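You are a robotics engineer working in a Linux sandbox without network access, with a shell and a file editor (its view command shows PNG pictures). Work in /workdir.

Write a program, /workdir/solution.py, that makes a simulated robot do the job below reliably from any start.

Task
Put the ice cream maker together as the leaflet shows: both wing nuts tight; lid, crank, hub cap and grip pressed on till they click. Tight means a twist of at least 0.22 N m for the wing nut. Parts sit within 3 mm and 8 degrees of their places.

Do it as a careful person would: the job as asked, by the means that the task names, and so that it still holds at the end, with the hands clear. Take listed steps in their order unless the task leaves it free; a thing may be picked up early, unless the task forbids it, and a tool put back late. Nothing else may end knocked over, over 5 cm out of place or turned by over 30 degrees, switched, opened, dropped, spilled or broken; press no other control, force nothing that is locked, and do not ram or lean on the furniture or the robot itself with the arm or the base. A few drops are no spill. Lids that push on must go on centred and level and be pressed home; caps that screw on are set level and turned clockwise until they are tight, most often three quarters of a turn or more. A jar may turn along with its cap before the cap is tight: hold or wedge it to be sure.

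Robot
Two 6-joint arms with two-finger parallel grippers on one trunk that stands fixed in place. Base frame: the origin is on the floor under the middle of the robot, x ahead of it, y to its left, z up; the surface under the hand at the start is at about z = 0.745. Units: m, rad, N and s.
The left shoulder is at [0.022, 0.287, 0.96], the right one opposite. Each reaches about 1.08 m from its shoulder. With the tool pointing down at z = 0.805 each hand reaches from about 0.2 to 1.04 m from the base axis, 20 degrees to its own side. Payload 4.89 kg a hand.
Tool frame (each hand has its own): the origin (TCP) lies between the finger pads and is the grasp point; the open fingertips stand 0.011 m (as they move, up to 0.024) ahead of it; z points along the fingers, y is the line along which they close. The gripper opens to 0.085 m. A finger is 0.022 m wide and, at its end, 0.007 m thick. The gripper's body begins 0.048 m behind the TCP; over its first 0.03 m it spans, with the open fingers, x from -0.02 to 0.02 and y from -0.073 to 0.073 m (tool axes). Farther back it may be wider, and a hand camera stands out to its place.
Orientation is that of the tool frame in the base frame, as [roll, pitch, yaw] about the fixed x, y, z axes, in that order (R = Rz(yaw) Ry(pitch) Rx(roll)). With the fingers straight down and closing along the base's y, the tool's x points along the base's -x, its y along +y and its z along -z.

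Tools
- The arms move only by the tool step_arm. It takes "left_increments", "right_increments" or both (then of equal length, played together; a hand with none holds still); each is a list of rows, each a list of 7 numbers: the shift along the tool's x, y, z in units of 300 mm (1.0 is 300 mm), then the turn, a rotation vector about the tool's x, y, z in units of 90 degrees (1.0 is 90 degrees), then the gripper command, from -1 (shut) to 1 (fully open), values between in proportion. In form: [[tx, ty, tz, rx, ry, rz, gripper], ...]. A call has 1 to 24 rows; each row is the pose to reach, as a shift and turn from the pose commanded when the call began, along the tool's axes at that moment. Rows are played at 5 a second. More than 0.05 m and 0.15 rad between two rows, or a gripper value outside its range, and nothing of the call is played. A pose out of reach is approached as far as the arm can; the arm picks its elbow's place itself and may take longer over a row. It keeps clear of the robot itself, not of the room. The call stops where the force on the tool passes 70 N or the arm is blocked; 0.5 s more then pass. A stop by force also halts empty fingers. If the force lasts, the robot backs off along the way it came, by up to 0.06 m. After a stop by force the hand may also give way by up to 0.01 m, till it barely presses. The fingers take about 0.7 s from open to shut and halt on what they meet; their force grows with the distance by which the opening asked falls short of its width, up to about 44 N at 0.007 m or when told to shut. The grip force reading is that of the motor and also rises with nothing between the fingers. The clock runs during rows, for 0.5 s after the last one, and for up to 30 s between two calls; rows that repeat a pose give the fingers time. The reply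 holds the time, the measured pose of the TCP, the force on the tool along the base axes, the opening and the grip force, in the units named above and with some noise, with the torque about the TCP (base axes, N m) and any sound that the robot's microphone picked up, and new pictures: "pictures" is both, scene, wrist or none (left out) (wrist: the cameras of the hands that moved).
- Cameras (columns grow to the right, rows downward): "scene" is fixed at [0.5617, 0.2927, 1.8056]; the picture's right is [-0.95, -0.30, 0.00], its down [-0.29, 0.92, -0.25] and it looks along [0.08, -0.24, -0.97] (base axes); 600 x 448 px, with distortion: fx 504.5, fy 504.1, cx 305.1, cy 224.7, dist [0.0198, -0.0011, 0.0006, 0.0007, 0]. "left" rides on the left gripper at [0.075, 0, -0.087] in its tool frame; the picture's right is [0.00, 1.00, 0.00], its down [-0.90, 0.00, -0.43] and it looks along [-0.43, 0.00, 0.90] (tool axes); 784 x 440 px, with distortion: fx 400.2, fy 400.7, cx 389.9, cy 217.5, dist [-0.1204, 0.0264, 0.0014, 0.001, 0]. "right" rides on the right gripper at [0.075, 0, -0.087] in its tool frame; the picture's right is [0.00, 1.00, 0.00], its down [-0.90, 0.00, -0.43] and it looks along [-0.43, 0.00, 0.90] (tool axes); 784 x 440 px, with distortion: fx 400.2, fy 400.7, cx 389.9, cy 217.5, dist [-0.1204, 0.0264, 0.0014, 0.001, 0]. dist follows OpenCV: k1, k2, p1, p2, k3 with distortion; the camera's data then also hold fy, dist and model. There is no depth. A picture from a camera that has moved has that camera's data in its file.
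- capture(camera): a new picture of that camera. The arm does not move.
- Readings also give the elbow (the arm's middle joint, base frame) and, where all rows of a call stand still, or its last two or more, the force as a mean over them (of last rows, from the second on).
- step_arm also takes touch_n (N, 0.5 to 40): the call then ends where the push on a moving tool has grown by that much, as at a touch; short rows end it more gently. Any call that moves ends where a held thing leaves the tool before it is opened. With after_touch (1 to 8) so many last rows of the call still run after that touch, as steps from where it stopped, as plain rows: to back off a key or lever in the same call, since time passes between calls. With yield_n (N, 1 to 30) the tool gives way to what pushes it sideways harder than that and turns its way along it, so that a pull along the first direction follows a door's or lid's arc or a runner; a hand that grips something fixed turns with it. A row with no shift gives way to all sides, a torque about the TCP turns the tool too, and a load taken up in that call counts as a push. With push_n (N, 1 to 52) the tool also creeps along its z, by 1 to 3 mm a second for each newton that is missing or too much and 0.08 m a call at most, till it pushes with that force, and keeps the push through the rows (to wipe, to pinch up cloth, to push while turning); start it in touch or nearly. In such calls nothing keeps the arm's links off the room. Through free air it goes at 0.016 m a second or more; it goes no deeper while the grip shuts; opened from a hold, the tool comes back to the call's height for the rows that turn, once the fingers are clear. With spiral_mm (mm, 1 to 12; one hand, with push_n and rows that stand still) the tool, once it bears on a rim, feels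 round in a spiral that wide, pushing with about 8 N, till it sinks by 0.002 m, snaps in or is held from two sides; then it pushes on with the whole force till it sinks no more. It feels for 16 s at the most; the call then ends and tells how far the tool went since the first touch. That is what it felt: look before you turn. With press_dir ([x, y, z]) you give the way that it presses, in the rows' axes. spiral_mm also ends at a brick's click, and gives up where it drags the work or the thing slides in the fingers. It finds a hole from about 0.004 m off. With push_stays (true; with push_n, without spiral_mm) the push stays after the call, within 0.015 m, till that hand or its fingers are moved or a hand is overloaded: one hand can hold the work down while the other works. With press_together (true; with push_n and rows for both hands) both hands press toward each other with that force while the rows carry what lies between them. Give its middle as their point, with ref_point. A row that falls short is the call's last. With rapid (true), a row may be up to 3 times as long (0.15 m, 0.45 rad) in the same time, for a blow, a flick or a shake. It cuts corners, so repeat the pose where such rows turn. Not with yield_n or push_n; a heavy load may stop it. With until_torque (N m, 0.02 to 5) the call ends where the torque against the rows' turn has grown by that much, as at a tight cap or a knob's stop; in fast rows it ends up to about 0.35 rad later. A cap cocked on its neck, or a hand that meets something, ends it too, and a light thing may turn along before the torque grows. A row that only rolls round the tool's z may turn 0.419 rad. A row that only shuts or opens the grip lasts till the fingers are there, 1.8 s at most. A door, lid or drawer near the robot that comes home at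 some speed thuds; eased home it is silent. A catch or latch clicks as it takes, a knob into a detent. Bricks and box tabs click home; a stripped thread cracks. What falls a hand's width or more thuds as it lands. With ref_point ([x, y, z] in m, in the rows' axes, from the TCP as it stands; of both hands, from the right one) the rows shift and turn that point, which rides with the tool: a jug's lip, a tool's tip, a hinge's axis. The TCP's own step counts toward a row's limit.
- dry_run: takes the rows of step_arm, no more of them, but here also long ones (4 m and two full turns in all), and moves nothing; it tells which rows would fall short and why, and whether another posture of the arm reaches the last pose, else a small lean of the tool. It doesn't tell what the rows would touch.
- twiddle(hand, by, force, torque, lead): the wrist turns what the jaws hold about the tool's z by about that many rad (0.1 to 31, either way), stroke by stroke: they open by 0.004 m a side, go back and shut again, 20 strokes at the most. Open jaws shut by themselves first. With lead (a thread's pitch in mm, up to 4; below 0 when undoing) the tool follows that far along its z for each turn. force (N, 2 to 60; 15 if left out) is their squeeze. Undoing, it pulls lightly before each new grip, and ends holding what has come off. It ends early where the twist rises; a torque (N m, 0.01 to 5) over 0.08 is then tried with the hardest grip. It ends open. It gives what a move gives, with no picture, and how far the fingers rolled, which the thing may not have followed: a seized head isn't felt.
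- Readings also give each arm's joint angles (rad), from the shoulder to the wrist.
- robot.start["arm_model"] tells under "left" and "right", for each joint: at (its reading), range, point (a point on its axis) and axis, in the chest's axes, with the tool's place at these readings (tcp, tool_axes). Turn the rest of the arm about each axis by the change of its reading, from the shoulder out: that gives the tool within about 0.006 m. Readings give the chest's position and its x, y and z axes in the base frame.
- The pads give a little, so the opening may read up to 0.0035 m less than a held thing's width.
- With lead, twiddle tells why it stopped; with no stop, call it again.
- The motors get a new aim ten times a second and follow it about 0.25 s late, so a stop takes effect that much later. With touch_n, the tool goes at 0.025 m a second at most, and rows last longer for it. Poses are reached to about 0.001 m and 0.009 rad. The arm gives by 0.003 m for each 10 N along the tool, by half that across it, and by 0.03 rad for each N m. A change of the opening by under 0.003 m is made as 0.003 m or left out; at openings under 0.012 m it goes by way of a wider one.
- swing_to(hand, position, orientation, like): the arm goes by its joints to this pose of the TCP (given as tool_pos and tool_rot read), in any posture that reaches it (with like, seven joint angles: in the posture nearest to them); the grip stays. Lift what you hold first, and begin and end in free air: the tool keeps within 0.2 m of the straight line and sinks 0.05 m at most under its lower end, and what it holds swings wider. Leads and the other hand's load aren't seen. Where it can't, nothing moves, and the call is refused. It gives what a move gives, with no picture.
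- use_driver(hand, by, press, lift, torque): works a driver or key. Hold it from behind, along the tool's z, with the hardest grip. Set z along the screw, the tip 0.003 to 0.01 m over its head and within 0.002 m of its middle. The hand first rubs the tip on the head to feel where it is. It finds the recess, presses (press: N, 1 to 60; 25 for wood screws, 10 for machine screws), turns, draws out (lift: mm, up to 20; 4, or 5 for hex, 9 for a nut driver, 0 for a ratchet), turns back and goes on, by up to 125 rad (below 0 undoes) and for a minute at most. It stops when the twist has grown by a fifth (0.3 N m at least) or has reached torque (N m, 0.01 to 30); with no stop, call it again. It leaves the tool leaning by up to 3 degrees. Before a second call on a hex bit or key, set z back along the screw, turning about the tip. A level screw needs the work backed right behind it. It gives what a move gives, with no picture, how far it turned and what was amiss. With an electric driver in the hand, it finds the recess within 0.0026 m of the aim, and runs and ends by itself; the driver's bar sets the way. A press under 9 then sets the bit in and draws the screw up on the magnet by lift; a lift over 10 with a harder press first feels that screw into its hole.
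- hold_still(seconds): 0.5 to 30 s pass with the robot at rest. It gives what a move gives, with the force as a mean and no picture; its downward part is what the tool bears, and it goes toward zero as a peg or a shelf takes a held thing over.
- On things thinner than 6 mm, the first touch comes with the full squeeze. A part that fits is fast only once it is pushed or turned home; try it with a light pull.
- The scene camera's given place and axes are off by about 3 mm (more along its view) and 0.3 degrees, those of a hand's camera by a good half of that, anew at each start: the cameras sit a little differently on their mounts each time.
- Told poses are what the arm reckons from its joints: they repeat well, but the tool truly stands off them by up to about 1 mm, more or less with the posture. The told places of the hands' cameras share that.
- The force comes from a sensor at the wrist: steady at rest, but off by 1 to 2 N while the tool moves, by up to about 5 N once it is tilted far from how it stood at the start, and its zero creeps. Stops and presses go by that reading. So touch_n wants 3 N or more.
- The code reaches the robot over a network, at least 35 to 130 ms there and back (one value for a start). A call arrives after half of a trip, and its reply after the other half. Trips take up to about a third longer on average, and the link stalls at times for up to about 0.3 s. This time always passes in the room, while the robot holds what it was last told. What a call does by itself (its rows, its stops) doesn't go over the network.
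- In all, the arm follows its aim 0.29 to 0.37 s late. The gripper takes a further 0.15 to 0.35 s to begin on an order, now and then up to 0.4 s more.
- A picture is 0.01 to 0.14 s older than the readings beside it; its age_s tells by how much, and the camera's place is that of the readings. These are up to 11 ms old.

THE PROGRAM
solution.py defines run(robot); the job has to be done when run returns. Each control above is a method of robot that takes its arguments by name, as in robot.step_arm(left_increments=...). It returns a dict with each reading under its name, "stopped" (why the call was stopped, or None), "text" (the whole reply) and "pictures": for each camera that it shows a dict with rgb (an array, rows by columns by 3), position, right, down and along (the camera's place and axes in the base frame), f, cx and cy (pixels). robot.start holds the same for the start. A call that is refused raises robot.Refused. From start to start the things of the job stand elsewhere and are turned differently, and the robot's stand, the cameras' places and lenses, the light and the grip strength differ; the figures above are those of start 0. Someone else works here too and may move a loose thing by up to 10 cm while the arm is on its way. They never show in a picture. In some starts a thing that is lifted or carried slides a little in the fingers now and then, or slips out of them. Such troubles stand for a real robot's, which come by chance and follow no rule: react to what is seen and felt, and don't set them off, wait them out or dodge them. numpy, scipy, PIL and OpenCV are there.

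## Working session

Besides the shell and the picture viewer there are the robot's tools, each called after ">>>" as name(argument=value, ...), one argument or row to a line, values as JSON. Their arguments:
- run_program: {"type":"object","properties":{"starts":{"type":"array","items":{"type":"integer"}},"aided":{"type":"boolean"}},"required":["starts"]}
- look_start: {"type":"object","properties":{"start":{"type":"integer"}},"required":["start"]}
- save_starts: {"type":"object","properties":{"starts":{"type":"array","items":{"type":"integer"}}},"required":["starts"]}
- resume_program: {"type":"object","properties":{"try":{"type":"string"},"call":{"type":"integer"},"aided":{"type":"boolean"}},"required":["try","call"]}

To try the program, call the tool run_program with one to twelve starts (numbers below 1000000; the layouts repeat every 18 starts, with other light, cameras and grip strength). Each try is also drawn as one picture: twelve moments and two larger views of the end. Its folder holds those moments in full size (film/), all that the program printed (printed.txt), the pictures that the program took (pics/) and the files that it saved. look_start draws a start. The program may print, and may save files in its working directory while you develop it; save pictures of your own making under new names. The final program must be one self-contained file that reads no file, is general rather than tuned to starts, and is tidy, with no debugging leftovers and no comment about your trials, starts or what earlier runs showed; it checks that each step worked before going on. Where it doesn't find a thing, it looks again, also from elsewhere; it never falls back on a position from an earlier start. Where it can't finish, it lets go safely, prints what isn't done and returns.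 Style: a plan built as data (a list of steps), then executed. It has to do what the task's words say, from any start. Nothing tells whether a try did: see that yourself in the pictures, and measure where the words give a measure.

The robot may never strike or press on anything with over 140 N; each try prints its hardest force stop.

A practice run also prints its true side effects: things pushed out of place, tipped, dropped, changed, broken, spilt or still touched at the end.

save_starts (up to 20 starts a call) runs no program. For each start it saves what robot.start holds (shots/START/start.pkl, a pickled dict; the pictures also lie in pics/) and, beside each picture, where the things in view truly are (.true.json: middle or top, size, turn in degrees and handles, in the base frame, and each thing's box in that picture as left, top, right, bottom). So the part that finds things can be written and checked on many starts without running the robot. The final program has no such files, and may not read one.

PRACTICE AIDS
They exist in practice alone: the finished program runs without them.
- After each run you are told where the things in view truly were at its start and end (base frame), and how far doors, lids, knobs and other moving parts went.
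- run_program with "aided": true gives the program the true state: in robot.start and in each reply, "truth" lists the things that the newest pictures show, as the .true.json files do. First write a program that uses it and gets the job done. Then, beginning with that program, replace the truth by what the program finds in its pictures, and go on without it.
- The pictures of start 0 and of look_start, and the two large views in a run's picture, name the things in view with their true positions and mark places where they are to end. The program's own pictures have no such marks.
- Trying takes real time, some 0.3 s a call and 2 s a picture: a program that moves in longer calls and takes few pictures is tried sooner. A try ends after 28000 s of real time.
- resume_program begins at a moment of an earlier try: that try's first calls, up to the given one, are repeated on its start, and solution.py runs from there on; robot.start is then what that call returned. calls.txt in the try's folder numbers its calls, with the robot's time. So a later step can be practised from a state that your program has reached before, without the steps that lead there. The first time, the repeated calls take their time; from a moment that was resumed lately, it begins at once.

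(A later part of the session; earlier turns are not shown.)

>>> resume_program(
  try="036_start2031",
  call=538,
)

```text
start 2031: the program ran to its end; ended at 1113 s after 2 calls; force stops 0; side effects: ic nut1 is still touched; picture: runs/039_start2031/film.png
truly, at the start (base frame, m): ice cream maker tub middle [0.614, 0.085, 0.826], turned -95.0 degrees; cream can middle [0.709, 0.413, 0.807], turned 98.0 degrees; dasher middle [0.738, 0.304, 0.841], turned 58.0 degrees; freezer bridge middle [0.733, -0.155, 0.769], turned 78.0 degrees; shaft bushing middle [0.769, 0.506, 0.755], turned 95.0 degrees; cream can lid middle [0.505, 0.485, 0.767], turned -125.0 degrees; wing nut middle [0.626, -0.071, 0.765], turned -89.0 degrees; wing nut middle [0.567, -0.208, 0.765], turned 43.0 degrees; freezer crank middle [0.472, -0.157, 0.762], turned 46.0 degrees; hub cap middle [0.587, -0.304, 0.764], turned -25.0 degrees; crank grip middle [0.71, -0.344, 0.758], turned -75.0 degrees; second ice cream maker parts board middle [0.62, -0.19, 0.759], turned -90.0 degrees; first ice cream maker parts board middle [0.619, 0.426, 0.756], turned -91.0 degrees; ice cream maker leaflet middle [0.969, 0.191, 0.878], turned -82.0 degrees
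truly, at the end (base frame, m): ice cream maker tub middle [0.618, 0.109, 0.838], turned -97.0 degrees; cream can middle [0.619, 0.112, 0.826], turned 59.0 degrees; dasher middle [0.617, 0.103, 0.862], turned 77.0 degrees; freezer bridge middle [0.615, 0.094, 0.901], turned 83.0 degrees; shaft bushing middle [0.614, 0.093, 0.905], turned 13.0 degrees; cream can lid middle [0.616, 0.098, 0.881], turned 179.0 degrees; wing nut middle [0.625, 0.178, 0.946], turned 39.0 degrees; wing nut middle [0.602, -0.001, 0.893], turned 9.0 degrees; freezer crank middle [0.472, -0.157, 0.762], turned 46.0 degrees; hub cap middle [0.587, -0.304, 0.764], turned -25.0 degrees; crank grip middle [0.71, -0.344, 0.758], turned -75.0 degrees; first ice cream maker parts board middle [0.619, 0.426, 0.756], turned -91.0 degrees; ice cream maker leaflet middle [0.969, 0.191, 0.878], turned -82.0 degrees; second ice cream maker parts board middle [0.62, -0.19, 0.759], turned -90.0 degrees
{'time_s': 1112.2, 'right_tool_pos': [0.6236, 0.1756, 0.9675], 'right_tool_rot': [3.14, -0.004, -2.059], 'right_ft_force': [-2.0, -2.1, -11.2], 'right_ft_torque': [0.0, -0.18, -0.04], 'right_gripper_width': 0.0168, 'right_finger_force': 40.4, 'stopped': None} None
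```

```bash
cd /workdir && cp dev/solution_036.py solution.py && md5sum solution.py && ls -d runs/03[7-9]* && ls runs/03[7-9]*/pics
```

```text
2fadbf884be474a254b40727760137ca  solution.py
runs/037_start2031
runs/038_start2031
runs/039_start2031
runs/037_start2031/pics:
588_right.json
588_right.png
589_scene.json
589_scene.png

runs/038_start2031/pics:
590_right.json
590_right.png
591_scene.json
591_scene.png

runs/039_start2031/pics:
591_right.json
591_right.png
592_scene.json
592_scene.png
```

```bash
cd /workdir; md5sum solution.py; wc -l src/*; grep -n "def let_go" -A32 src/e_arm.py; grep -n "def send" -A60 src/e_arm.py
```

```text
2fadbf884be474a254b40727760137ca  solution.py
   109 src/a_base.py
   266 src/b_shapes.py
   261 src/c_vision.py
   332 src/d_search.py
   370 src/e_arm.py
   217 src/f_grasp.py
   689 src/g_job.py
  2244 total
277:    def let_go(self):
278-        """Open the fingers a little, draw them back till they are clear, and open them wide."""
279-        if self.load:
280-            self.unload()
281-            self.grip(self.width + 0.012)
282-        backs = [self.tool @ shift(0, 0, -back) for back in np.arange(0.035, 0.2, 0.015)]
283-        clear = np.minimum(self.clearance(backs), self.clearance(backs, WIDE_OPEN)) > 0.008
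284-        back = backs[np.argmax(clear)]
285-        for _ in range(3):  # after a push, a part of the way goes into taking that off
286-            if gap(self.tool, back)[0] > 0.004:
287-                self.slide(back, 0.08)
288-        self.grip(WIDE_OPEN)
289-
290-    def park(self):
291-        goal = shift(0.5, 0.52 * self.sign, 1.08) @ DOWN
292-        if gap(self.tool, goal)[0] > 0.02:
293-            self.travel(goal)
294-
295-    # ---- looking
296-
297-    def lens_at(self, tool, picture=None):
298-        """The camera's view with the tool at this pose: of a picture, or just to see what would be in sight."""
299-        view = View(picture, self.lens.eye, tuning=self.lens.tuning) if picture else copy.copy(self.lens)
300-        view.riders = gripper(self.width) + ([(self.load.shape, self.held_at)] if self.load else [])
301-        return view.moved(tool)
302-
303-    def look(self):
304-        picture = self.robot.capture(camera=self.side)["pictures"][self.side]
305-        return self.lens_at(camera_pose(picture) @ inv(CAMERA), picture)
306-
307-    def calibrate(self, views):
308-        """Find the camera's true place from where its pictures show the open fingers, and its colour cast."""
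309-        pads = Shape(*[Solid(PAD, depth=(-7.3, 0), at=at @ UPRIGHT, step=1) for _, at in fingers(WIDE_OPEN)])
204:    def send(self, steps, **options):
205-        """Play steps (shift in m, turn in rad, in the tool's axes); tells why it stopped, if it did."""
206-        rows = [[*np.divide(step[:3], 0.3), *np.divide(step[3:], np.pi / 2), self.jaw] for step in steps]
207-        try:
208-            reply = self.robot.step_arm(**{self.side + "_increments": np.array(rows).tolist()}, **options)
209-        except self.robot.Refused as refusal:
210-            raise Trouble(f"a move was refused: {refusal}") from refusal
211-        self.latest.clear()
212-        self.latest.update(reply)
213-        heard = str(reply.get("heard", ""))
214-        self.clicks += heard.count("snap") + heard.count("click") - heard.count("pop")
215-        if self.load and self.width < self.held_width - 2.5 * MM:
216-            raise Trouble(f"the {self.unload().name} slipped out of the fingers")
217-        return reply["stopped"]
218-
219-    def unload(self):
220-        """Reckon the held thing as left where it is."""
221-        thing, self.load = self.load, None
222-        thing.pose = self.tool @ self.held_at
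223-        return thing
224-
225-    def play(self, tools, **options):
226-        tools = np.concatenate([tools, tools[-1:]])
227-        for part in np.array_split(tools, -(-len(tools) // 22)):
228-            steps = inv(self.tool) @ part
229-            stopped = self.send(np.c_[steps[:, :3, 3], rotvec(steps)], **options)
230-            if stopped:
231-                return stopped
232-        return None
233-
234-    def slide(self, goal, speed=0.15, **options):
235-        """Go straight to a pose close by."""
236-        length, degrees = gap(self.tool, goal)
237-        count = int(np.ceil(max(length / speed * 5, degrees / 7, 1)))
238-        return self.play(blend(self.tool, goal, np.arange(1, count + 1) / count), **options)
239-
240-    def travel(self, goal):
241-        stopped = self.play(self.route(goal))
242-        if stopped or gap(self.tool, goal)[0] > 0.01:
243-            raise Trouble(f"the {self.side} hand didn't get there: {stopped}")
244-
245-    def settle(self, goal):
246-        for _ in range(2):
247-            length, degrees = gap(self.tool, goal)
248-            if length > 0.6 * MM or degrees > 0.6:
249-                self.slide(goal)
250-
251-    def twist(self, degrees, pace, **options):
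252-        """Roll the wrist clockwise, by at most pace degrees a row."""
253-        calls = int(np.ceil(abs(degrees) / pace / 22))
254-        shares = np.linspace(0, 1 / calls, 1 + int(np.ceil(abs(degrees) / pace / calls)))[1:]
255-        steps = np.outer(np.r_[shares, shares[-1]], (0, 0, 0, 0, 0, np.radians(degrees)))
256-        return any(self.send(steps, **options) for _ in range(calls))
257-
258-    def bear_down(self, newtons, shifts=np.zeros((6, 3))):
259-        """Push straight down, while making level shifts."""
260-        self.send(np.c_[shifts @ self.tool[:3, :3], 0 * shifts], push_n=newtons, press_dir=(-self.tool[2, :3]).tolist())
261-
262-    def tare(self):
263-        """Take the readings of a hand that touches nothing."""
264-        self.idle = self.force, self.torque
```

```bash
cd /workdir; cat src/g_job.py
```

```text
# ---------------------------------------------------------------- the job

SURVEY = ((0.5, 0.1), (0.66, 0.1), (0.82, 0.14), (0.82, 0.42), (0.66, 0.42), (0.5, 0.42))
LEANS = (0, 15, -15, 30, -30)
PROBES = np.vstack([circle(1.5, count=4), circle(3.2, count=7)]) * MM  # where to feel for a hole that was missed
WIGGLE = np.array([turn(Z, 50 * k)[:3, 0] * min(k, 48 - 2 * k) for k in range(1, 25)]) * 0.135 * MM  # a little spiral
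PITCH = 1.25 * MM
TIGHT, TIGHT_ENOUGH = 0.34, 0.27  # N m: the twist to aim at, and the least to accept; 0.22 is asked for
LAST_ROLL = 150  # degrees of the wrist at which a stroke on a nut ends
ATTEMPTS = 14


def things():
    """All that stands on the table, in groups that look alike, in the order in which they are sought."""
    nut = (Pinch((0, 0, 6.5), 17.8, 3.5, ALONG_Y), Pinch((0, 0, 13), 43, 4, ALONG_X))
    bridge = tuple(Pinch((x, 0, 12), 34, 10, ALONG_Y, LEANS) for x in (0, 35, -35, 70, -70))
    crank = (Pinch((0, 0, 12), 26, 8, ALONG_Y, LEANS), Pinch((PIN_X, 0, 37), 7, 4, ALONG_X))
    return [
        [Thing("leaflet", LEAFLET, ("steel",), 2)],
        [Thing("tub", TUB, ("walnut", "red"), 2)],
        [Thing("right board", RAIL_BOARD, ("board",), 2)],
        [Thing("left board", PEG_BOARD, ("board",), 2)],
        [Thing("bridge", BRIDGE, ("red",), 2, bridge),
         Thing("crank", CRANK, ("red",), 1, crank)],
        [Thing("dasher", DASHER, ("steel",), 2, (Pinch((0, 0, 152), 10, 12, leans=LEANS), Pinch((0, 0, 115), 10, 8))),
         Thing("lid", LID, ("steel",), 0, (Pinch((0, 0, 18), 28, 5, leans=LEANS[:3]),)),
         Thing("can", CAN, ("steel",), 0, (Pinch((0, 0, 92), 76, 12, leans=LEANS),))],
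        [Thing("bushing", BUSHING, ("brass",), 0, (Pinch((0, 0, 16.5), 30, 3.5), Pinch((0, 0, 5), 18, 4))),
         Thing("hub cap", CAP, ("brass",), 0, (Pinch((0, 0, 6.5), 22, 3.5),), 0.5)],
        [Thing("grip", GRIP, ("walnut",), 0, (Pinch((0, 0, 36), 26.4, 11, leans=LEANS),), 0.5)],
        [Thing("first wing nut", NUT, ("steel",), 2, nut, 0.36)],
        [Thing("second wing nut", NUT, ("steel",), 2, nut, 0.36)],
    ]


@dataclass(eq=False)
class Step:
    """One part and where it goes; lengths in mm."""
    part: str
    host: str  # the thing that it goes into or onto
    guide: Shape  # the piece of the host to aim at
    seat: tuple  # x and z of its place in the tub's frame
    entry: float  # how far above that place it can first meet anything
    ledges: dict  # the things that it can catch on, each with the height above its place at which it would
    finish: str = "lay"  # "lay", "click" or "screw"
    top: tuple = ()  # for a push fit: the height of the face to press on, and how far apart the fingertips are then
    pushes: tuple = (6, 14, 25, 40)  # the forces in N to try while the part is still in the fingers


class Job:
    def __init__(self, robot):
        self.latest, self.groups = dict(robot.start), things()
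        self.room = Room([thing for group in self.groups for thing in group])
        self.named = {thing.name: thing for thing in self.room.things}
        self.tub = self.named["tub"]
        self.hands = [Hand(robot, side, self.room, self.latest) for side in ("left", "right")]
        scene = robot.start["pictures"]["scene"]
        self.overview = View(scene, camera_pose(scene))
        balance([self.overview])
        self.sweeps = 0
        self.stale = True  # whether the table has to be looked over before anything else is done
        self.misses = 0  # how often in a row the fingers have failed to get hold of a part
        self.presses = 0  # how often a part was pressed again since it was last put in
        self.fast = {}  # the steps whose parts have clicked or are tight, with words that tell so

    @property
    def assembly(self):
        return [thing for thing in self.room.things if thing is self.tub or thing.fitted is not None]

    def use(self, hand):
        """Get the other hand out of this one's way."""
        for other in self.hands:
            if other is not hand:
                other.park()
        return hand

    def hands_for(self, thing):
        return sorted(self.hands, key=lambda hand: norm((thing.middle - hand.base)[:2]))

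    # ---- finding things

    def sweep(self, hand):
        """Pictures of one side of the table; each sweep takes them from other places."""
        yaw, (dx, dz) = (0, 35, -35)[self.sweeps % 3], ((0, 0), (0.04, -0.03), (-0.04, -0.02))[self.sweeps % 3]
        self.use(hand)
        views = []
        for x, y in SURVEY:
            tool = shift(x + dx, 0.02 + y * hand.sign, 1.08 + dz) @ turn(Z, yaw * hand.sign) @ DOWN
            hand.travel(hand.raised(tool, 0))
            views.append(hand.look())
        if not self.sweeps:
            hand.calibrate(views)
        return views

    def find_tub(self, views):
        """Measure the tub where it stood; if it isn't there, seek it all over the table."""
        before = self.tub.pose
        fit = before is not None and self.fit_tub(views)
        if not fit or fit.share < 0.4:
            for thing in self.assembly:
                thing.pose = None
            shape = TUB if self.named["bridge"].fitted is None else SPANNED_TUB
            fit = self.room.search(replace(self.tub, shape=shape), views)[1]
        if not fit and before is None:
            raise Trouble("the tub can't be found")
        self.move_tub(fit.pose if fit else before)
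        if self.named["can"].fitted is None:
            self.move_tub(label_side(self.tub.pose, views, self.room.bodies([self.tub])))
        else:
            self.move_tub(min((self.tub.pose @ half for half in HALF_TURNS), key=lambda at: gap(at, before)[1]))

    def find_boards(self, views):
        """Find the two boards; each has its pegs on the same side of it."""
        boards = [self.named["right board"], self.named["left board"]]
        for board in boards:
            self.room.find_pale(board, views, ("steel",))
        found = [board.pose for board in boards]
        if all(at is not None for at in found):
            found.sort(key=lambda at: at[1, 3])
        for board, at in zip(boards, found):
            if at is not None:
                board.pose = shift(*at[:2, 3], TABLE) @ turn(Z, heading(at[:3, 0]) % 180 - 180)

    def survey(self):
        """Look the whole table over, and find the tub and all loose parts afresh."""
        views = [view for hand in self.hands for view in self.sweep(hand)]
        self.sweeps, self.stale = self.sweeps + 1, False
        self.room.find_table(views)
        for thing in self.room.things:
            if thing not in self.assembly and (thing.loose or not self.room.shows(thing, views)):
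                thing.pose = None
        self.room.find_pale(self.named["leaflet"], [*views, self.overview], ("red", "board"))
        self.find_tub(views)
        self.find_boards(views)
        self.room.survey([group for group in self.groups if group[0].loose], views, tries=min(3 * self.sweeps, 9))

    def locate(self, thing):
        """Measure from close by how a loose part lies; look farther afield if it isn't there."""
        earlier, surveys = [], 0
        for _ in range(8):
            if thing.pose is None and surveys < 3:
                self.survey()
                surveys += 1
            if thing.pose is None:
                continue
            marks = carry(thing.pose, thing.shape.outposts(20))
            marks[:, 2] = np.maximum(marks[:, 2], BOARD + 0.005)
            views, distance = [], 0.16 + thing.shape.radius
            for hand in self.hands_for(thing):
                with contextlib.suppress(Trouble):
                    views = views or self.use(hand).look_round(marks, distance, 3, skip=[thing], avoid=earlier)
            fit = views and self.room.search(thing, views, near=thing.middle)[1]
            fit = fit and self.room.polish(thing, fit.pose, views)
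            if fit and fit.share > thing.plain and min(fit.shares) > 0.6 * thing.plain:
                thing.pose = fit.pose
                return
            fit = views and not earlier and self.room.search(thing, views)[1]
            thing.pose, earlier = (fit.pose, views) if fit else (None, [])
        raise Lost(f"the {thing.name} can't be found")

    # ---- measuring the ice cream maker

    def move_tub(self, at):
        """Reckon the tub to stand here, with all that sits in it."""
        self.tub.pose = level(at)
        self.tub.pose[2, 3] = np.clip(at[2, 3], TABLE - 1.5 * MM, TABLE + 1.5 * MM)
        for thing in self.assembly:
            if thing is not self.tub:
                thing.pose = self.tub.pose @ thing.fitted

    def mount(self, thing, at):
        thing.pose, thing.fitted = at, inv(self.tub.pose) @ at

    def seat(self, step, host=None):
        """The pose in which a step's part is to end, centred on its host or on another thing."""
        at = carry(self.named[host or step.host].pose, np.array([[step.seat[0] * MM, 0, 0]]))[0]
        return pose(self.tub.pose[:3, :3], (*at[:2], self.tub.pose[2, 3] + step.seat[1] * MM))

    def fit_tub(self, views, offset=(0, 0)):
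        start = shift(*offset, 0) @ self.tub.pose
        return refine(TUB, start, views, self.room.bodies([self.tub]), (4, 4, 1, 0.003, 0.003, 2), start)

    def turn_tub(self, views):
        """See by its ears whether the tub has turned; the rest of it is round."""
        shape = STUDS if self.named["bridge"].fitted is None else SPANNED_STUDS
        fits = [refine(shape, self.tub.pose @ turn(Z, by), views, self.room.bodies(), (1, 1, 0.003, 0.003, 0.003, 2))
                for by in (0, 4, -4, 8, -8, 13, -13)]
        best = max(fits, key=lambda fit: fit.share + 0.1 * (fit is fits[0]))
        if best.share > 0.35 and gap(best.pose, self.tub.pose)[1] > 1:
            self.move_tub(pose(best.pose[:3, :3], self.tub.pose[:3, 3]))

    def inspect(self, hand, step, count=3, avoid=()):
        """Look at a step's place from several sides, and measure the tub and the piece to aim at."""
        host = self.named[step.host]
        for _ in range(3):
            guide = carry(host.pose, step.guide.hull)
            radius = max(norm((guide - guide.mean(0))[:, :2]).max(), 0.02)
            marks = np.c_[guide.mean(0)[:2] + circle(radius, count=12), np.full(12, guide[:, 2].max() + 0.004)]
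            views = self.use(hand).look_round(marks, 0.15 + radius, count, avoid=avoid,
                                              skip=self.assembly + [self.named[step.part]])
            fit = self.fit_tub(views)
            if fit.share < 0.42:
                nearby = [self.fit_tub(views, offset) for offset in circle(0.008, count=6)]
                fit = max(fit, *nearby, key=lambda each: each.share)
            if fit.share > 0.3:
                self.move_tub(fit.pose)
                self.turn_tub(views)
                self.sight(step, views)
                return views
            self.survey()
        raise Trouble("the tub can't be measured")

    def sight(self, step, views):
        """Measure the piece to aim at."""
        host = self.named[step.host]
        give = (1.5, 1.5, 0.003, 0.003, 0.003, 0.7 if step.guide is STUDS else 0.003)
        fit = refine(step.guide, host.pose, views, self.room.bodies(), give, blurs=(3, 2, 1.3, 1, 0.8))
        if fit.share > 0.3 and max(fit.seen) > 0.2:
            if host is self.tub:
                self.move_tub(fit.pose)
            else:
                self.mount(host, level(fit.pose))

    def at_place(self, step, at, within=0.02):
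        """Whether a pose of a step's part is about over its place."""
        return at is not None and norm((at - self.seat(step))[:2, 3]) < within

    def engaged(self, step, at):
        """Whether a step's part in this pose is past all that it could catch on."""
        past = min(step.ledges.values()) - (1 if step.finish == "screw" else 3.5)
        return self.at_place(step, at, 0.005) and (at - self.seat(step))[2, 3] < past * MM

    def seated(self, step, at):
        off, alike = inv(self.seat(step)) @ at, self.named[step.part].alike
        period = 360 / alike if alike and step.finish != "screw" else 1
        askew = abs((heading(off[:3, 0]) + period / 2) % period - period / 2)
        return norm(off[:3, 3]) < 2.7 * MM and max(tilt(off), askew) < 6

    def examine(self, step, views):
        """The best fit of a part that is in or on its place."""
        thing, seat = self.named[step.part], self.seat(step)
        spin = heading(thing.pose[:3, 0]) - heading(seat[:3, 0])
        spins = range(0, 180, 20) if step.finish == "screw" and step not in self.fast else [0]
        starts = [shift(0, 0, up * MM) @ seat @ turn(Z, spin + more)
                  for up in (0, 5, *step.ledges.values()) for more in spins]
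        fits = [refine(thing.shape, start, views, self.room.bodies([thing]), (2, 2, 2, 2, 2, 5))
                for start in [*starts, thing.pose]]
        return max(fits, key=lambda fit: fit.share + 0.05 * (fit is fits[0]))

    def check(self, hand, step):
        """See how a part sits that was left at its place; if it isn't plain to see, go by how it was felt to sit."""
        thing, views = self.named[step.part], []
        for count in (2, 3):
            views = self.inspect(hand, step, count, views)
            fit = self.examine(step, views)
            seen = fit.share > 0.8 * thing.plain
            if seen and self.seated(step, fit.pose):
                break
        if seen:
            self.mount(thing, fit.pose)
        elif not self.engaged(step, thing.pose):
            thing.pose = thing.fitted = None

    def gauge(self, hand, hold, view):
        """See in a picture whether the part has slid down or swung in the fingers, and reckon with it if so."""
        thing, tool = hand.load, view.eye @ inv(hand.lens.eye)
        bare = copy.copy(view)
        bare.riders = view.riders[:-1]
        believed, down = tool @ hand.held_at, unit(tool[2, 1] * tool[:3, 1] - Z)
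        pinched = carry(believed, np.array([hold.pinch.at]) * MM)[0]
        pivot = pose(np.c_[np.cross(tool[:3, 1], down), tool[:3, 1], down], pinched)
        lever = carry(inv(pivot) @ believed, thing.shape.middle[None])[0, 0]
        swings = (0, -8, -16, -28) if abs(lever) > 0.015 else (0,)
        starts = [pivot @ shift(0, 0, slid * MM) @ turn(Y, swung * np.sign(lever)) @ inv(pivot) @ believed
                  for slid in np.arange(0, min(thing.shape.radius / MM / 2, 34), 4) for swung in swings]
        give = 0.05, 0.05, 3, 0.02, 5 if thing.shape.radius > 0.04 else 0.02, 0.02
        fits = [refine(thing.shape, start, [bare], self.room.bodies(), give, pivot) for start in starts]
        best = max(fits, key=lambda fit: fit.share + 0.08 * (fit is fits[0]))
        moved = inv(pivot) @ best.pose @ inv(believed) @ pivot
        if best.share > max(thing.plain, 0.42) and best.seen[0] > 0.3 and (moved[2, 3] > 2.2 * MM or tilt(moved) > 3):
            hand.held_at = inv(tool) @ best.pose

    # ---- picking up and putting down
< truncated lines 286-388 >
...return
        raise Trouble(f"the fingers can't get at the {thing.name}")

    def prepare(self, step, threaded):
        """Find a step's part, and stand it up if need be; gives the hand and the hold to fit it with."""
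        thing = self.named[step.part]
        if self.misses == 1 and thing.fitted is None:  # something may have been moved into the fingers' way
            lying = thing.pose
            self.survey()
            thing.pose = lying if thing.pose is None else thing.pose
        for _ in range(6):
            if thing.fitted is None:
                self.locate(thing)
            if not thing.alike:
                thing.pose = thing.pose @ turn(Z, heading(thing.pose[2, :2]))
            awkward = self.misses > 1 and thing.fitted is None
            choice = not awkward and self.hold_to_fit(step, thing.pinches[1:] if threaded else thing.pinches[:1])
            if choice:
                return choice
            if awkward or not self.stand_up(step):
                self.drag(thing)
        raise Trouble(f"the {thing.name} won't stand")

    # ---- fitting

    def height(self, hand, step):
        """How far the held part is above its place, in mm."""
        return ((hand.tool @ hand.held_at)[2, 3] - self.seat(step)[2, 3]) / MM

    def hover(self, hand, hold, step):
        """Bring the held part over its place; gives its pose in that place."""
        goal = pose(hold.goal[:3, :3], self.seat(step)[:3, 3])
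        if hand.load.alike and step.finish != "screw":
            goal = min((self.seat(step) @ half for half in HALF_TURNS), key=lambda at: gap(at, goal)[1])
        hand.travel(shift(0, 0, (step.entry + 14) * MM) @ goal @ inv(hand.held_at))
        view = hand.look()
        self.gauge(hand, hold, view)
        fit = self.fit_tub([view])
        if fit.seen[0] > 0.3 and (fit.share < 0.2 or fit.share > 0.4 and gap(fit.pose, self.tub.pose)[0] > 0.005):
            raise Trouble("the tub has moved")
        hand.settle(shift(0, 0, (step.entry + 7) * MM) @ goal @ inv(hand.held_at))
        return goal

    def lower(self, hand, goal, height, speed=0.008):
        """Take the held part to a height in mm over a pose; tells whether it touched something on the way."""
        return hand.slide(shift(0, 0, height * MM) @ goal @ inv(hand.held_at), speed, touch_n=4)

    def feel_top(self, hand, goal, step, top):
        """Touch the stud with the nut's rim, to learn just how far the nut stands out of the fingers."""
        aside = shift(5 * MM * hand.tool[:3, 1]) @ goal
        hand.slide(shift(0, 0, (top + 5) * MM) @ aside @ inv(hand.held_at))
        if not self.lower(hand, aside, top - 5, 0.005):
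            raise Trouble(f"the {step.part} doesn't meet its stud")
        hand.held_at = inv(hand.tool) @ shift(0, 0, (top - self.height(hand, step)) * MM) @ hand.tool @ hand.held_at
        hand.slide(shift(0, 0, 3 * MM) @ hand.tool)

    def dip(self, hand, goal, step, ledge):
        """Bring the held part's foot over a rim aslant, low edge first, and right it; tells whether it got past."""
        leans = np.array([goal @ turn(X, 12), goal @ turn(X, -12)])
        leaning = leans[np.argmin(strain(hand, shift(0, 0, (ledge + 11) * MM) @ leans @ inv(hand.held_at)))]
        to_low_edge = unit(leaning[:3, 2] * (1, 1, 0)) * MM
        self.lower(hand, shift(-3 * to_low_edge) @ leaning, ledge + 11, 0.025)
        hand.tare()
        for aside, height in ((-3, 2), (1.5, 1), (1.5, -10)):
            self.lower(hand, shift(aside * to_low_edge) @ leaning, ledge + height)
        if self.height(hand, step) < ledge - 7:
            self.lower(hand, goal, ledge - 15, 0.02)
        return self.height(hand, step) < ledge - 7

    def drop(self, hand, goal, step, ledge):
        """Lower the held part straight from just over a ledge; tells whether it got past."""
        past = ledge - (1.7 if step.finish == "screw" else 3.5)
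        if not self.lower(hand, goal, ledge + 3, 0.025):
            hand.settle(shift(0, 0, (ledge + 3) * MM) @ goal @ inv(hand.held_at))
        hand.tare()
        self.lower(hand, goal, past - 2)
        if self.height(hand, step) > past:
            hand.bear_down(5 if step.guide is STUDS else 7)
        if self.height(hand, step) > past:
            hand.bear_down(4, WIGGLE)
        return self.height(hand, step) < past

    def pass_ledge(self, hand, goal, step, ledge):
        """Get the held part past a ledge, feeling round for the hole if need be; gives its pose in its place."""
        aim = goal
        for probe in PROBES:
            if (self.dip if step.guide is CAN else self.drop)(hand, aim, step, ledge):
                hand.ease()
                return aim if step.guide is CAN else pose(aim[:3, :3], (*(hand.tool @ hand.held_at)[:2, 3], aim[2, 3]))
            aim = shift(*probe, 0) @ goal
            hand.slide(shift(0, 0, max(5, ledge + 5 - self.height(hand, step)) * MM) @ hand.tool)
            self.lower(hand, aim, self.height(hand, step), 0.025)
        raise Trouble(f"the {step.part} won't go into its place")

    def insert(self, hand, goal, step):
        """Lower the held part into its place by touch."""
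        for name, ledge in step.ledges.items():
            goal = pose(goal[:3, :3], self.seat(step, name)[:3, 3])
            if step.finish == "screw":
                self.feel_top(hand, goal, step, ledge)
            goal = self.pass_ledge(hand, goal, step, ledge)
        if step.finish != "screw" and self.height(hand, step) > 7:
            self.lower(hand, goal, 6, 0.025)
        if step.finish != "screw":
            self.lower(hand, goal, -15)

    def press(self, hand, forces):
        """Push down harder and harder till a click is heard."""
        before = hand.clicks
        for newtons in forces:
            if hand.clicks <= before:
                hand.bear_down(newtons)

    def press_top(self, hand, step, at):
        """Set the empty fingertips on top of a part that sits in this pose, and push it home."""
        thing, (height, apart) = self.named[step.part], step.top
        hand.grip(apart * MM)
        thing.pose, top = at, carry(at, np.array([[0, 0, height * MM]]))[0]
        upright, leaning = [reach_for((turned @ hand.tool)[:3, :3], top, apart, 0)
                            for turned in (swing(hand.tool[:3, 2], -Z), np.eye(4))]
        tool = upright if hand.reaches(upright, shift(0, 0, 0.04) @ upright) else leaning
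        hand.slide(shift(0, 0, 0.03) @ tool, 0.05)
        self.land(hand, tool)
        self.press(hand, (25, 36, 45, 52))
        if step.finish == "click" and hand.clicks < 1:  # the arm's give makes this about 10 N more than push_n allows
            hand.slide(shift(0, 0, -5 * MM) @ hand.tool, 0.004)
        thing.pose = shift(0, 0, (hand.tool - tool)[2, 3]) @ at
        hand.let_go()

    def lay(self, hand, step):
        """Leave the part in its place; if it sticks short of that, push it in."""
        at, sticks = hand.tool @ hand.held_at, self.height(hand, step) > 1.6
        for newtons in step.pushes:
            if self.height(hand, step) > 1.6:
                hand.bear_down(newtons, WIGGLE / 2)
        hand.let_go()
        if sticks and step.top:
            self.press_top(hand, step, at)

    def click(self, hand, step):
        """Press the part home: in the fingers if that is easy, else with the fingertips on its top."""
        at = hand.tool @ hand.held_at
        self.press(hand, step.pushes)
        clicks = hand.clicks
        hand.let_go()
        if min(clicks, hand.clicks) < 1:
            self.press_top(hand, step, at)

    def regrip(self, hand, at):
        """Open the fingers, turn them back, and take the nut by the ends of its wings; at is where it stands."""
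        nut = hand.unload()
        back = 180 if hand.width > 0.02 else 270 if np.degrees(hand.roll) > 270 - LAST_ROLL else 90
        hand.grip(0.058)
        hand.twist(-back, 23)
        hand.held_at = next(fitting_holds(nut.pinches[1])).at
        hand.settle(pose(level(hand.tool @ hand.held_at)[:3, :3], at) @ inv(hand.held_at))
        hand.tare()
        hand.grip(0)
        if abs(hand.width - nut.pinches[1].width * MM) > 3.5 * MM:
            hand.grip(0.058)
            raise Trouble(f"the fingers didn't close on the {nut.name} as they should")
        hand.load, hand.held_width, nut.pose = nut, hand.width, None
        hand.ease()

    def tighten(self, hand):
        """Twist the nut on by little steps while it resists; tells whether it is tight."""
        twists = []
        while np.degrees(hand.roll) < LAST_ROLL + 16 and (len(twists) < 8 or twists[-1] > 0.09):
            hand.twist(3, 1.5)
            twists.append(hand.resistance)
            stalled = len(twists) > 5 and twists[-6] > max(0.12, twists[-1] - 0.03)
            if twists[-1] > TIGHT or stalled and twists[-1] > TIGHT_ENOUGH:
                return True
            if stalled:
                raise Trouble("the tub turns along with the nut")
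        return False

    def stroke(self, hand, **options):
        """Turn the nut till the wrist is at its end; tells whether it is tight."""
        for _ in range(12):
            left = LAST_ROLL - np.degrees(hand.roll)
            if left < 5:
                break
            resists = hand.resistance > 0.12 or hand.twist(min(left, 95), 8, until_torque=0.1, **options)
            if resists and self.tighten(hand):
                return True
            hand.ease()
        return False

    def screw(self, hand, step):
        """Start the nut under a light push, then turn it down by half turns."""
        hand.bear_down(3)
        height = self.height(hand, step) * MM
        for count in range(24):
            start, roll = hand.tool[:2, 3], hand.roll
            if self.stroke(hand, **({"push_n": 3} if count < 2 else {})):
                self.fast[step] = f"tight at {hand.resistance:.2f} N m"
                hand.let_go()
                return
            height = max(height - PITCH * (hand.roll - roll) / (2 * np.pi), 0)
            self.regrip(hand, (*(start + hand.tool[:2, 3]) / 2, self.seat(step)[2, 3] + height))
        raise Trouble(f"the {step.part} doesn't get tight")

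    # ---- a whole step

    def fit(self, step):
        """Do a step, or what is left of it."""
        thing = self.named[step.part]
        if self.stale or self.tub.pose is None:
            self.survey()
        if thing.fitted is not None and self.done(self.hands_for(thing)[0], step):
            return
        started = self.engaged(step, thing.pose)
        threaded = started and step.finish == "screw"
        hand, hold = self.prepare(step, threaded)
        if thing.fitted is None:
            self.inspect(hand, step)
        if started and step.top and thing.fitted is not None and self.presses < 2:
            self.presses, hand.clicks = self.presses + 1, 0
            self.use(hand).travel(shift(0, 0, 0.05) @ thing.pose @ inv(hold.at))
            self.press_top(hand, step, thing.pose)
        else:
            self.take(hand, thing, hold)
            if not threaded:
                self.lift(hand)
                goal, self.presses, hand.clicks = self.hover(hand, hold, step), 0, 0
                self.insert(hand, goal, step)
            getattr(self, step.finish)(hand, step)
        if step.finish == "click":
            if hand.clicks < 1:
                raise Trouble(f"the {step.part} didn't click")
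            self.fast[step] = "clicked home"
        self.mount(thing, thing.pose)
        if not self.done(hand, step):
            raise Trouble(f"the {step.part} isn't in its place")

    def done(self, hand, step):
        """Whether a step's part is home: seen in its place, and clicked or tight where it has to be."""
        thing = self.named[step.part]
        self.check(hand, step)
        if thing.pose is None or (thing.pose - self.seat(step))[2, 3] > 4.5 * MM:
            self.fast.pop(step, None)
            return False
        if not (self.seated(step, thing.pose) if step.finish == "lay" else step in self.fast):
            return False
        self.mount(thing, level(pose(thing.pose[:3, :3], (*thing.pose[:2, 3], self.seat(step)[2, 3]))))
        return True

    def recover(self, step):
        """Put down what is held, and get the hands up and clear."""
        thing = self.named[step.part]
        for hand in self.hands:
            with contextlib.suppress(Trouble):
                if hand.load and not self.engaged(step, hand.tool @ hand.held_at):
                    self.set_down(hand, hand.taken_from)
            with contextlib.suppress(Trouble):
                if hand.load:
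                    hand.slide(shift(0, 0, TABLE - hand.tool[2, 3]) @ hand.tool, 0.025, touch_n=4)
            with contextlib.suppress(Trouble):
                if hand.tool[2, 3] < 1.04 or hand.jaw < 1:
                    hand.let_go()
                    hand.play(hand.way(hand.tool, hand.raised(hand.tool, 1.06)))
        if self.at_place(step, thing.pose):
            self.mount(thing, thing.pose)
        elif thing.pose is not None and self.room.distance(carry(thing.pose, thing.shape.hull), [thing]).min() > 0.008:
            thing.pose = None


BRIDGE_STEP = Step("bridge", "tub", STUDS, (0, 140), 52, {"tub": 23})
PLAN = [
    Step("can", "tub", TUB, (0, 16), 135, {"tub": 13}),
    Step("dasher", "can", CAN, (0, 20), 101, {"can": 101}),
    Step("lid", "dasher", SHAFT, (0, 113), 79, {"dasher": 71, "can": 8}, "click", (24, 16), (12, 22)),
    BRIDGE_STEP,
    Step("bushing", "dasher", SHAFT, (0, 140), 52, {"dasher": 52, "bridge": 12}, "lay", (21, 15), (6, 14)),
    BRIDGE_STEP,  # to see that it's still on its studs before the nuts go on
    Step("first wing nut", "tub", FORE_STUD, (STUD_X, 152), 11, {"tub": 11}, "screw"),
    Step("second wing nut", "tub", HIND_STUD, (-STUD_X, 152), 11, {"tub": 11}, "screw"),
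    Step("crank", "dasher", SHAFT, (0, 161), 31, {"dasher": 31}, "click", (21.6, 15), (12, 22)),
    Step("hub cap", "dasher", SHAFT, (0, 182.6), 10, {"dasher": 9.4}, "click", (18, 0), (8,)),
    Step("grip", "crank", PIN, (PIN_X, 182.6), 24.5, {"crank": 24.4}, "click", (50, 0), (12, 22)),
]


def run(robot):
    job, left = Job(robot), list(PLAN)
    attempts = ATTEMPTS
    while left and attempts:
        try:
            job.fit(left[0])
            print(f"{left[0].part}: {job.fast.get(left[0], 'in its place')}")
            left, attempts = left[1:], ATTEMPTS
        except Exception as trouble:  # whatever went wrong, the hands must let go safely
            print(f"{left[0].part}: {trouble}")
            job.recover(left[0])
            job.stale = isinstance(trouble, Blocked)
            attempts = 0 if isinstance(trouble, Lost) else attempts - 1
    for hand in job.hands:
        with contextlib.suppress(Trouble):
            hand.park()
    undone = ", ".join(dict.fromkeys(step.part for step in left))
    print(f"Not done: {undone}" if left else "The ice cream maker is put together.")
```

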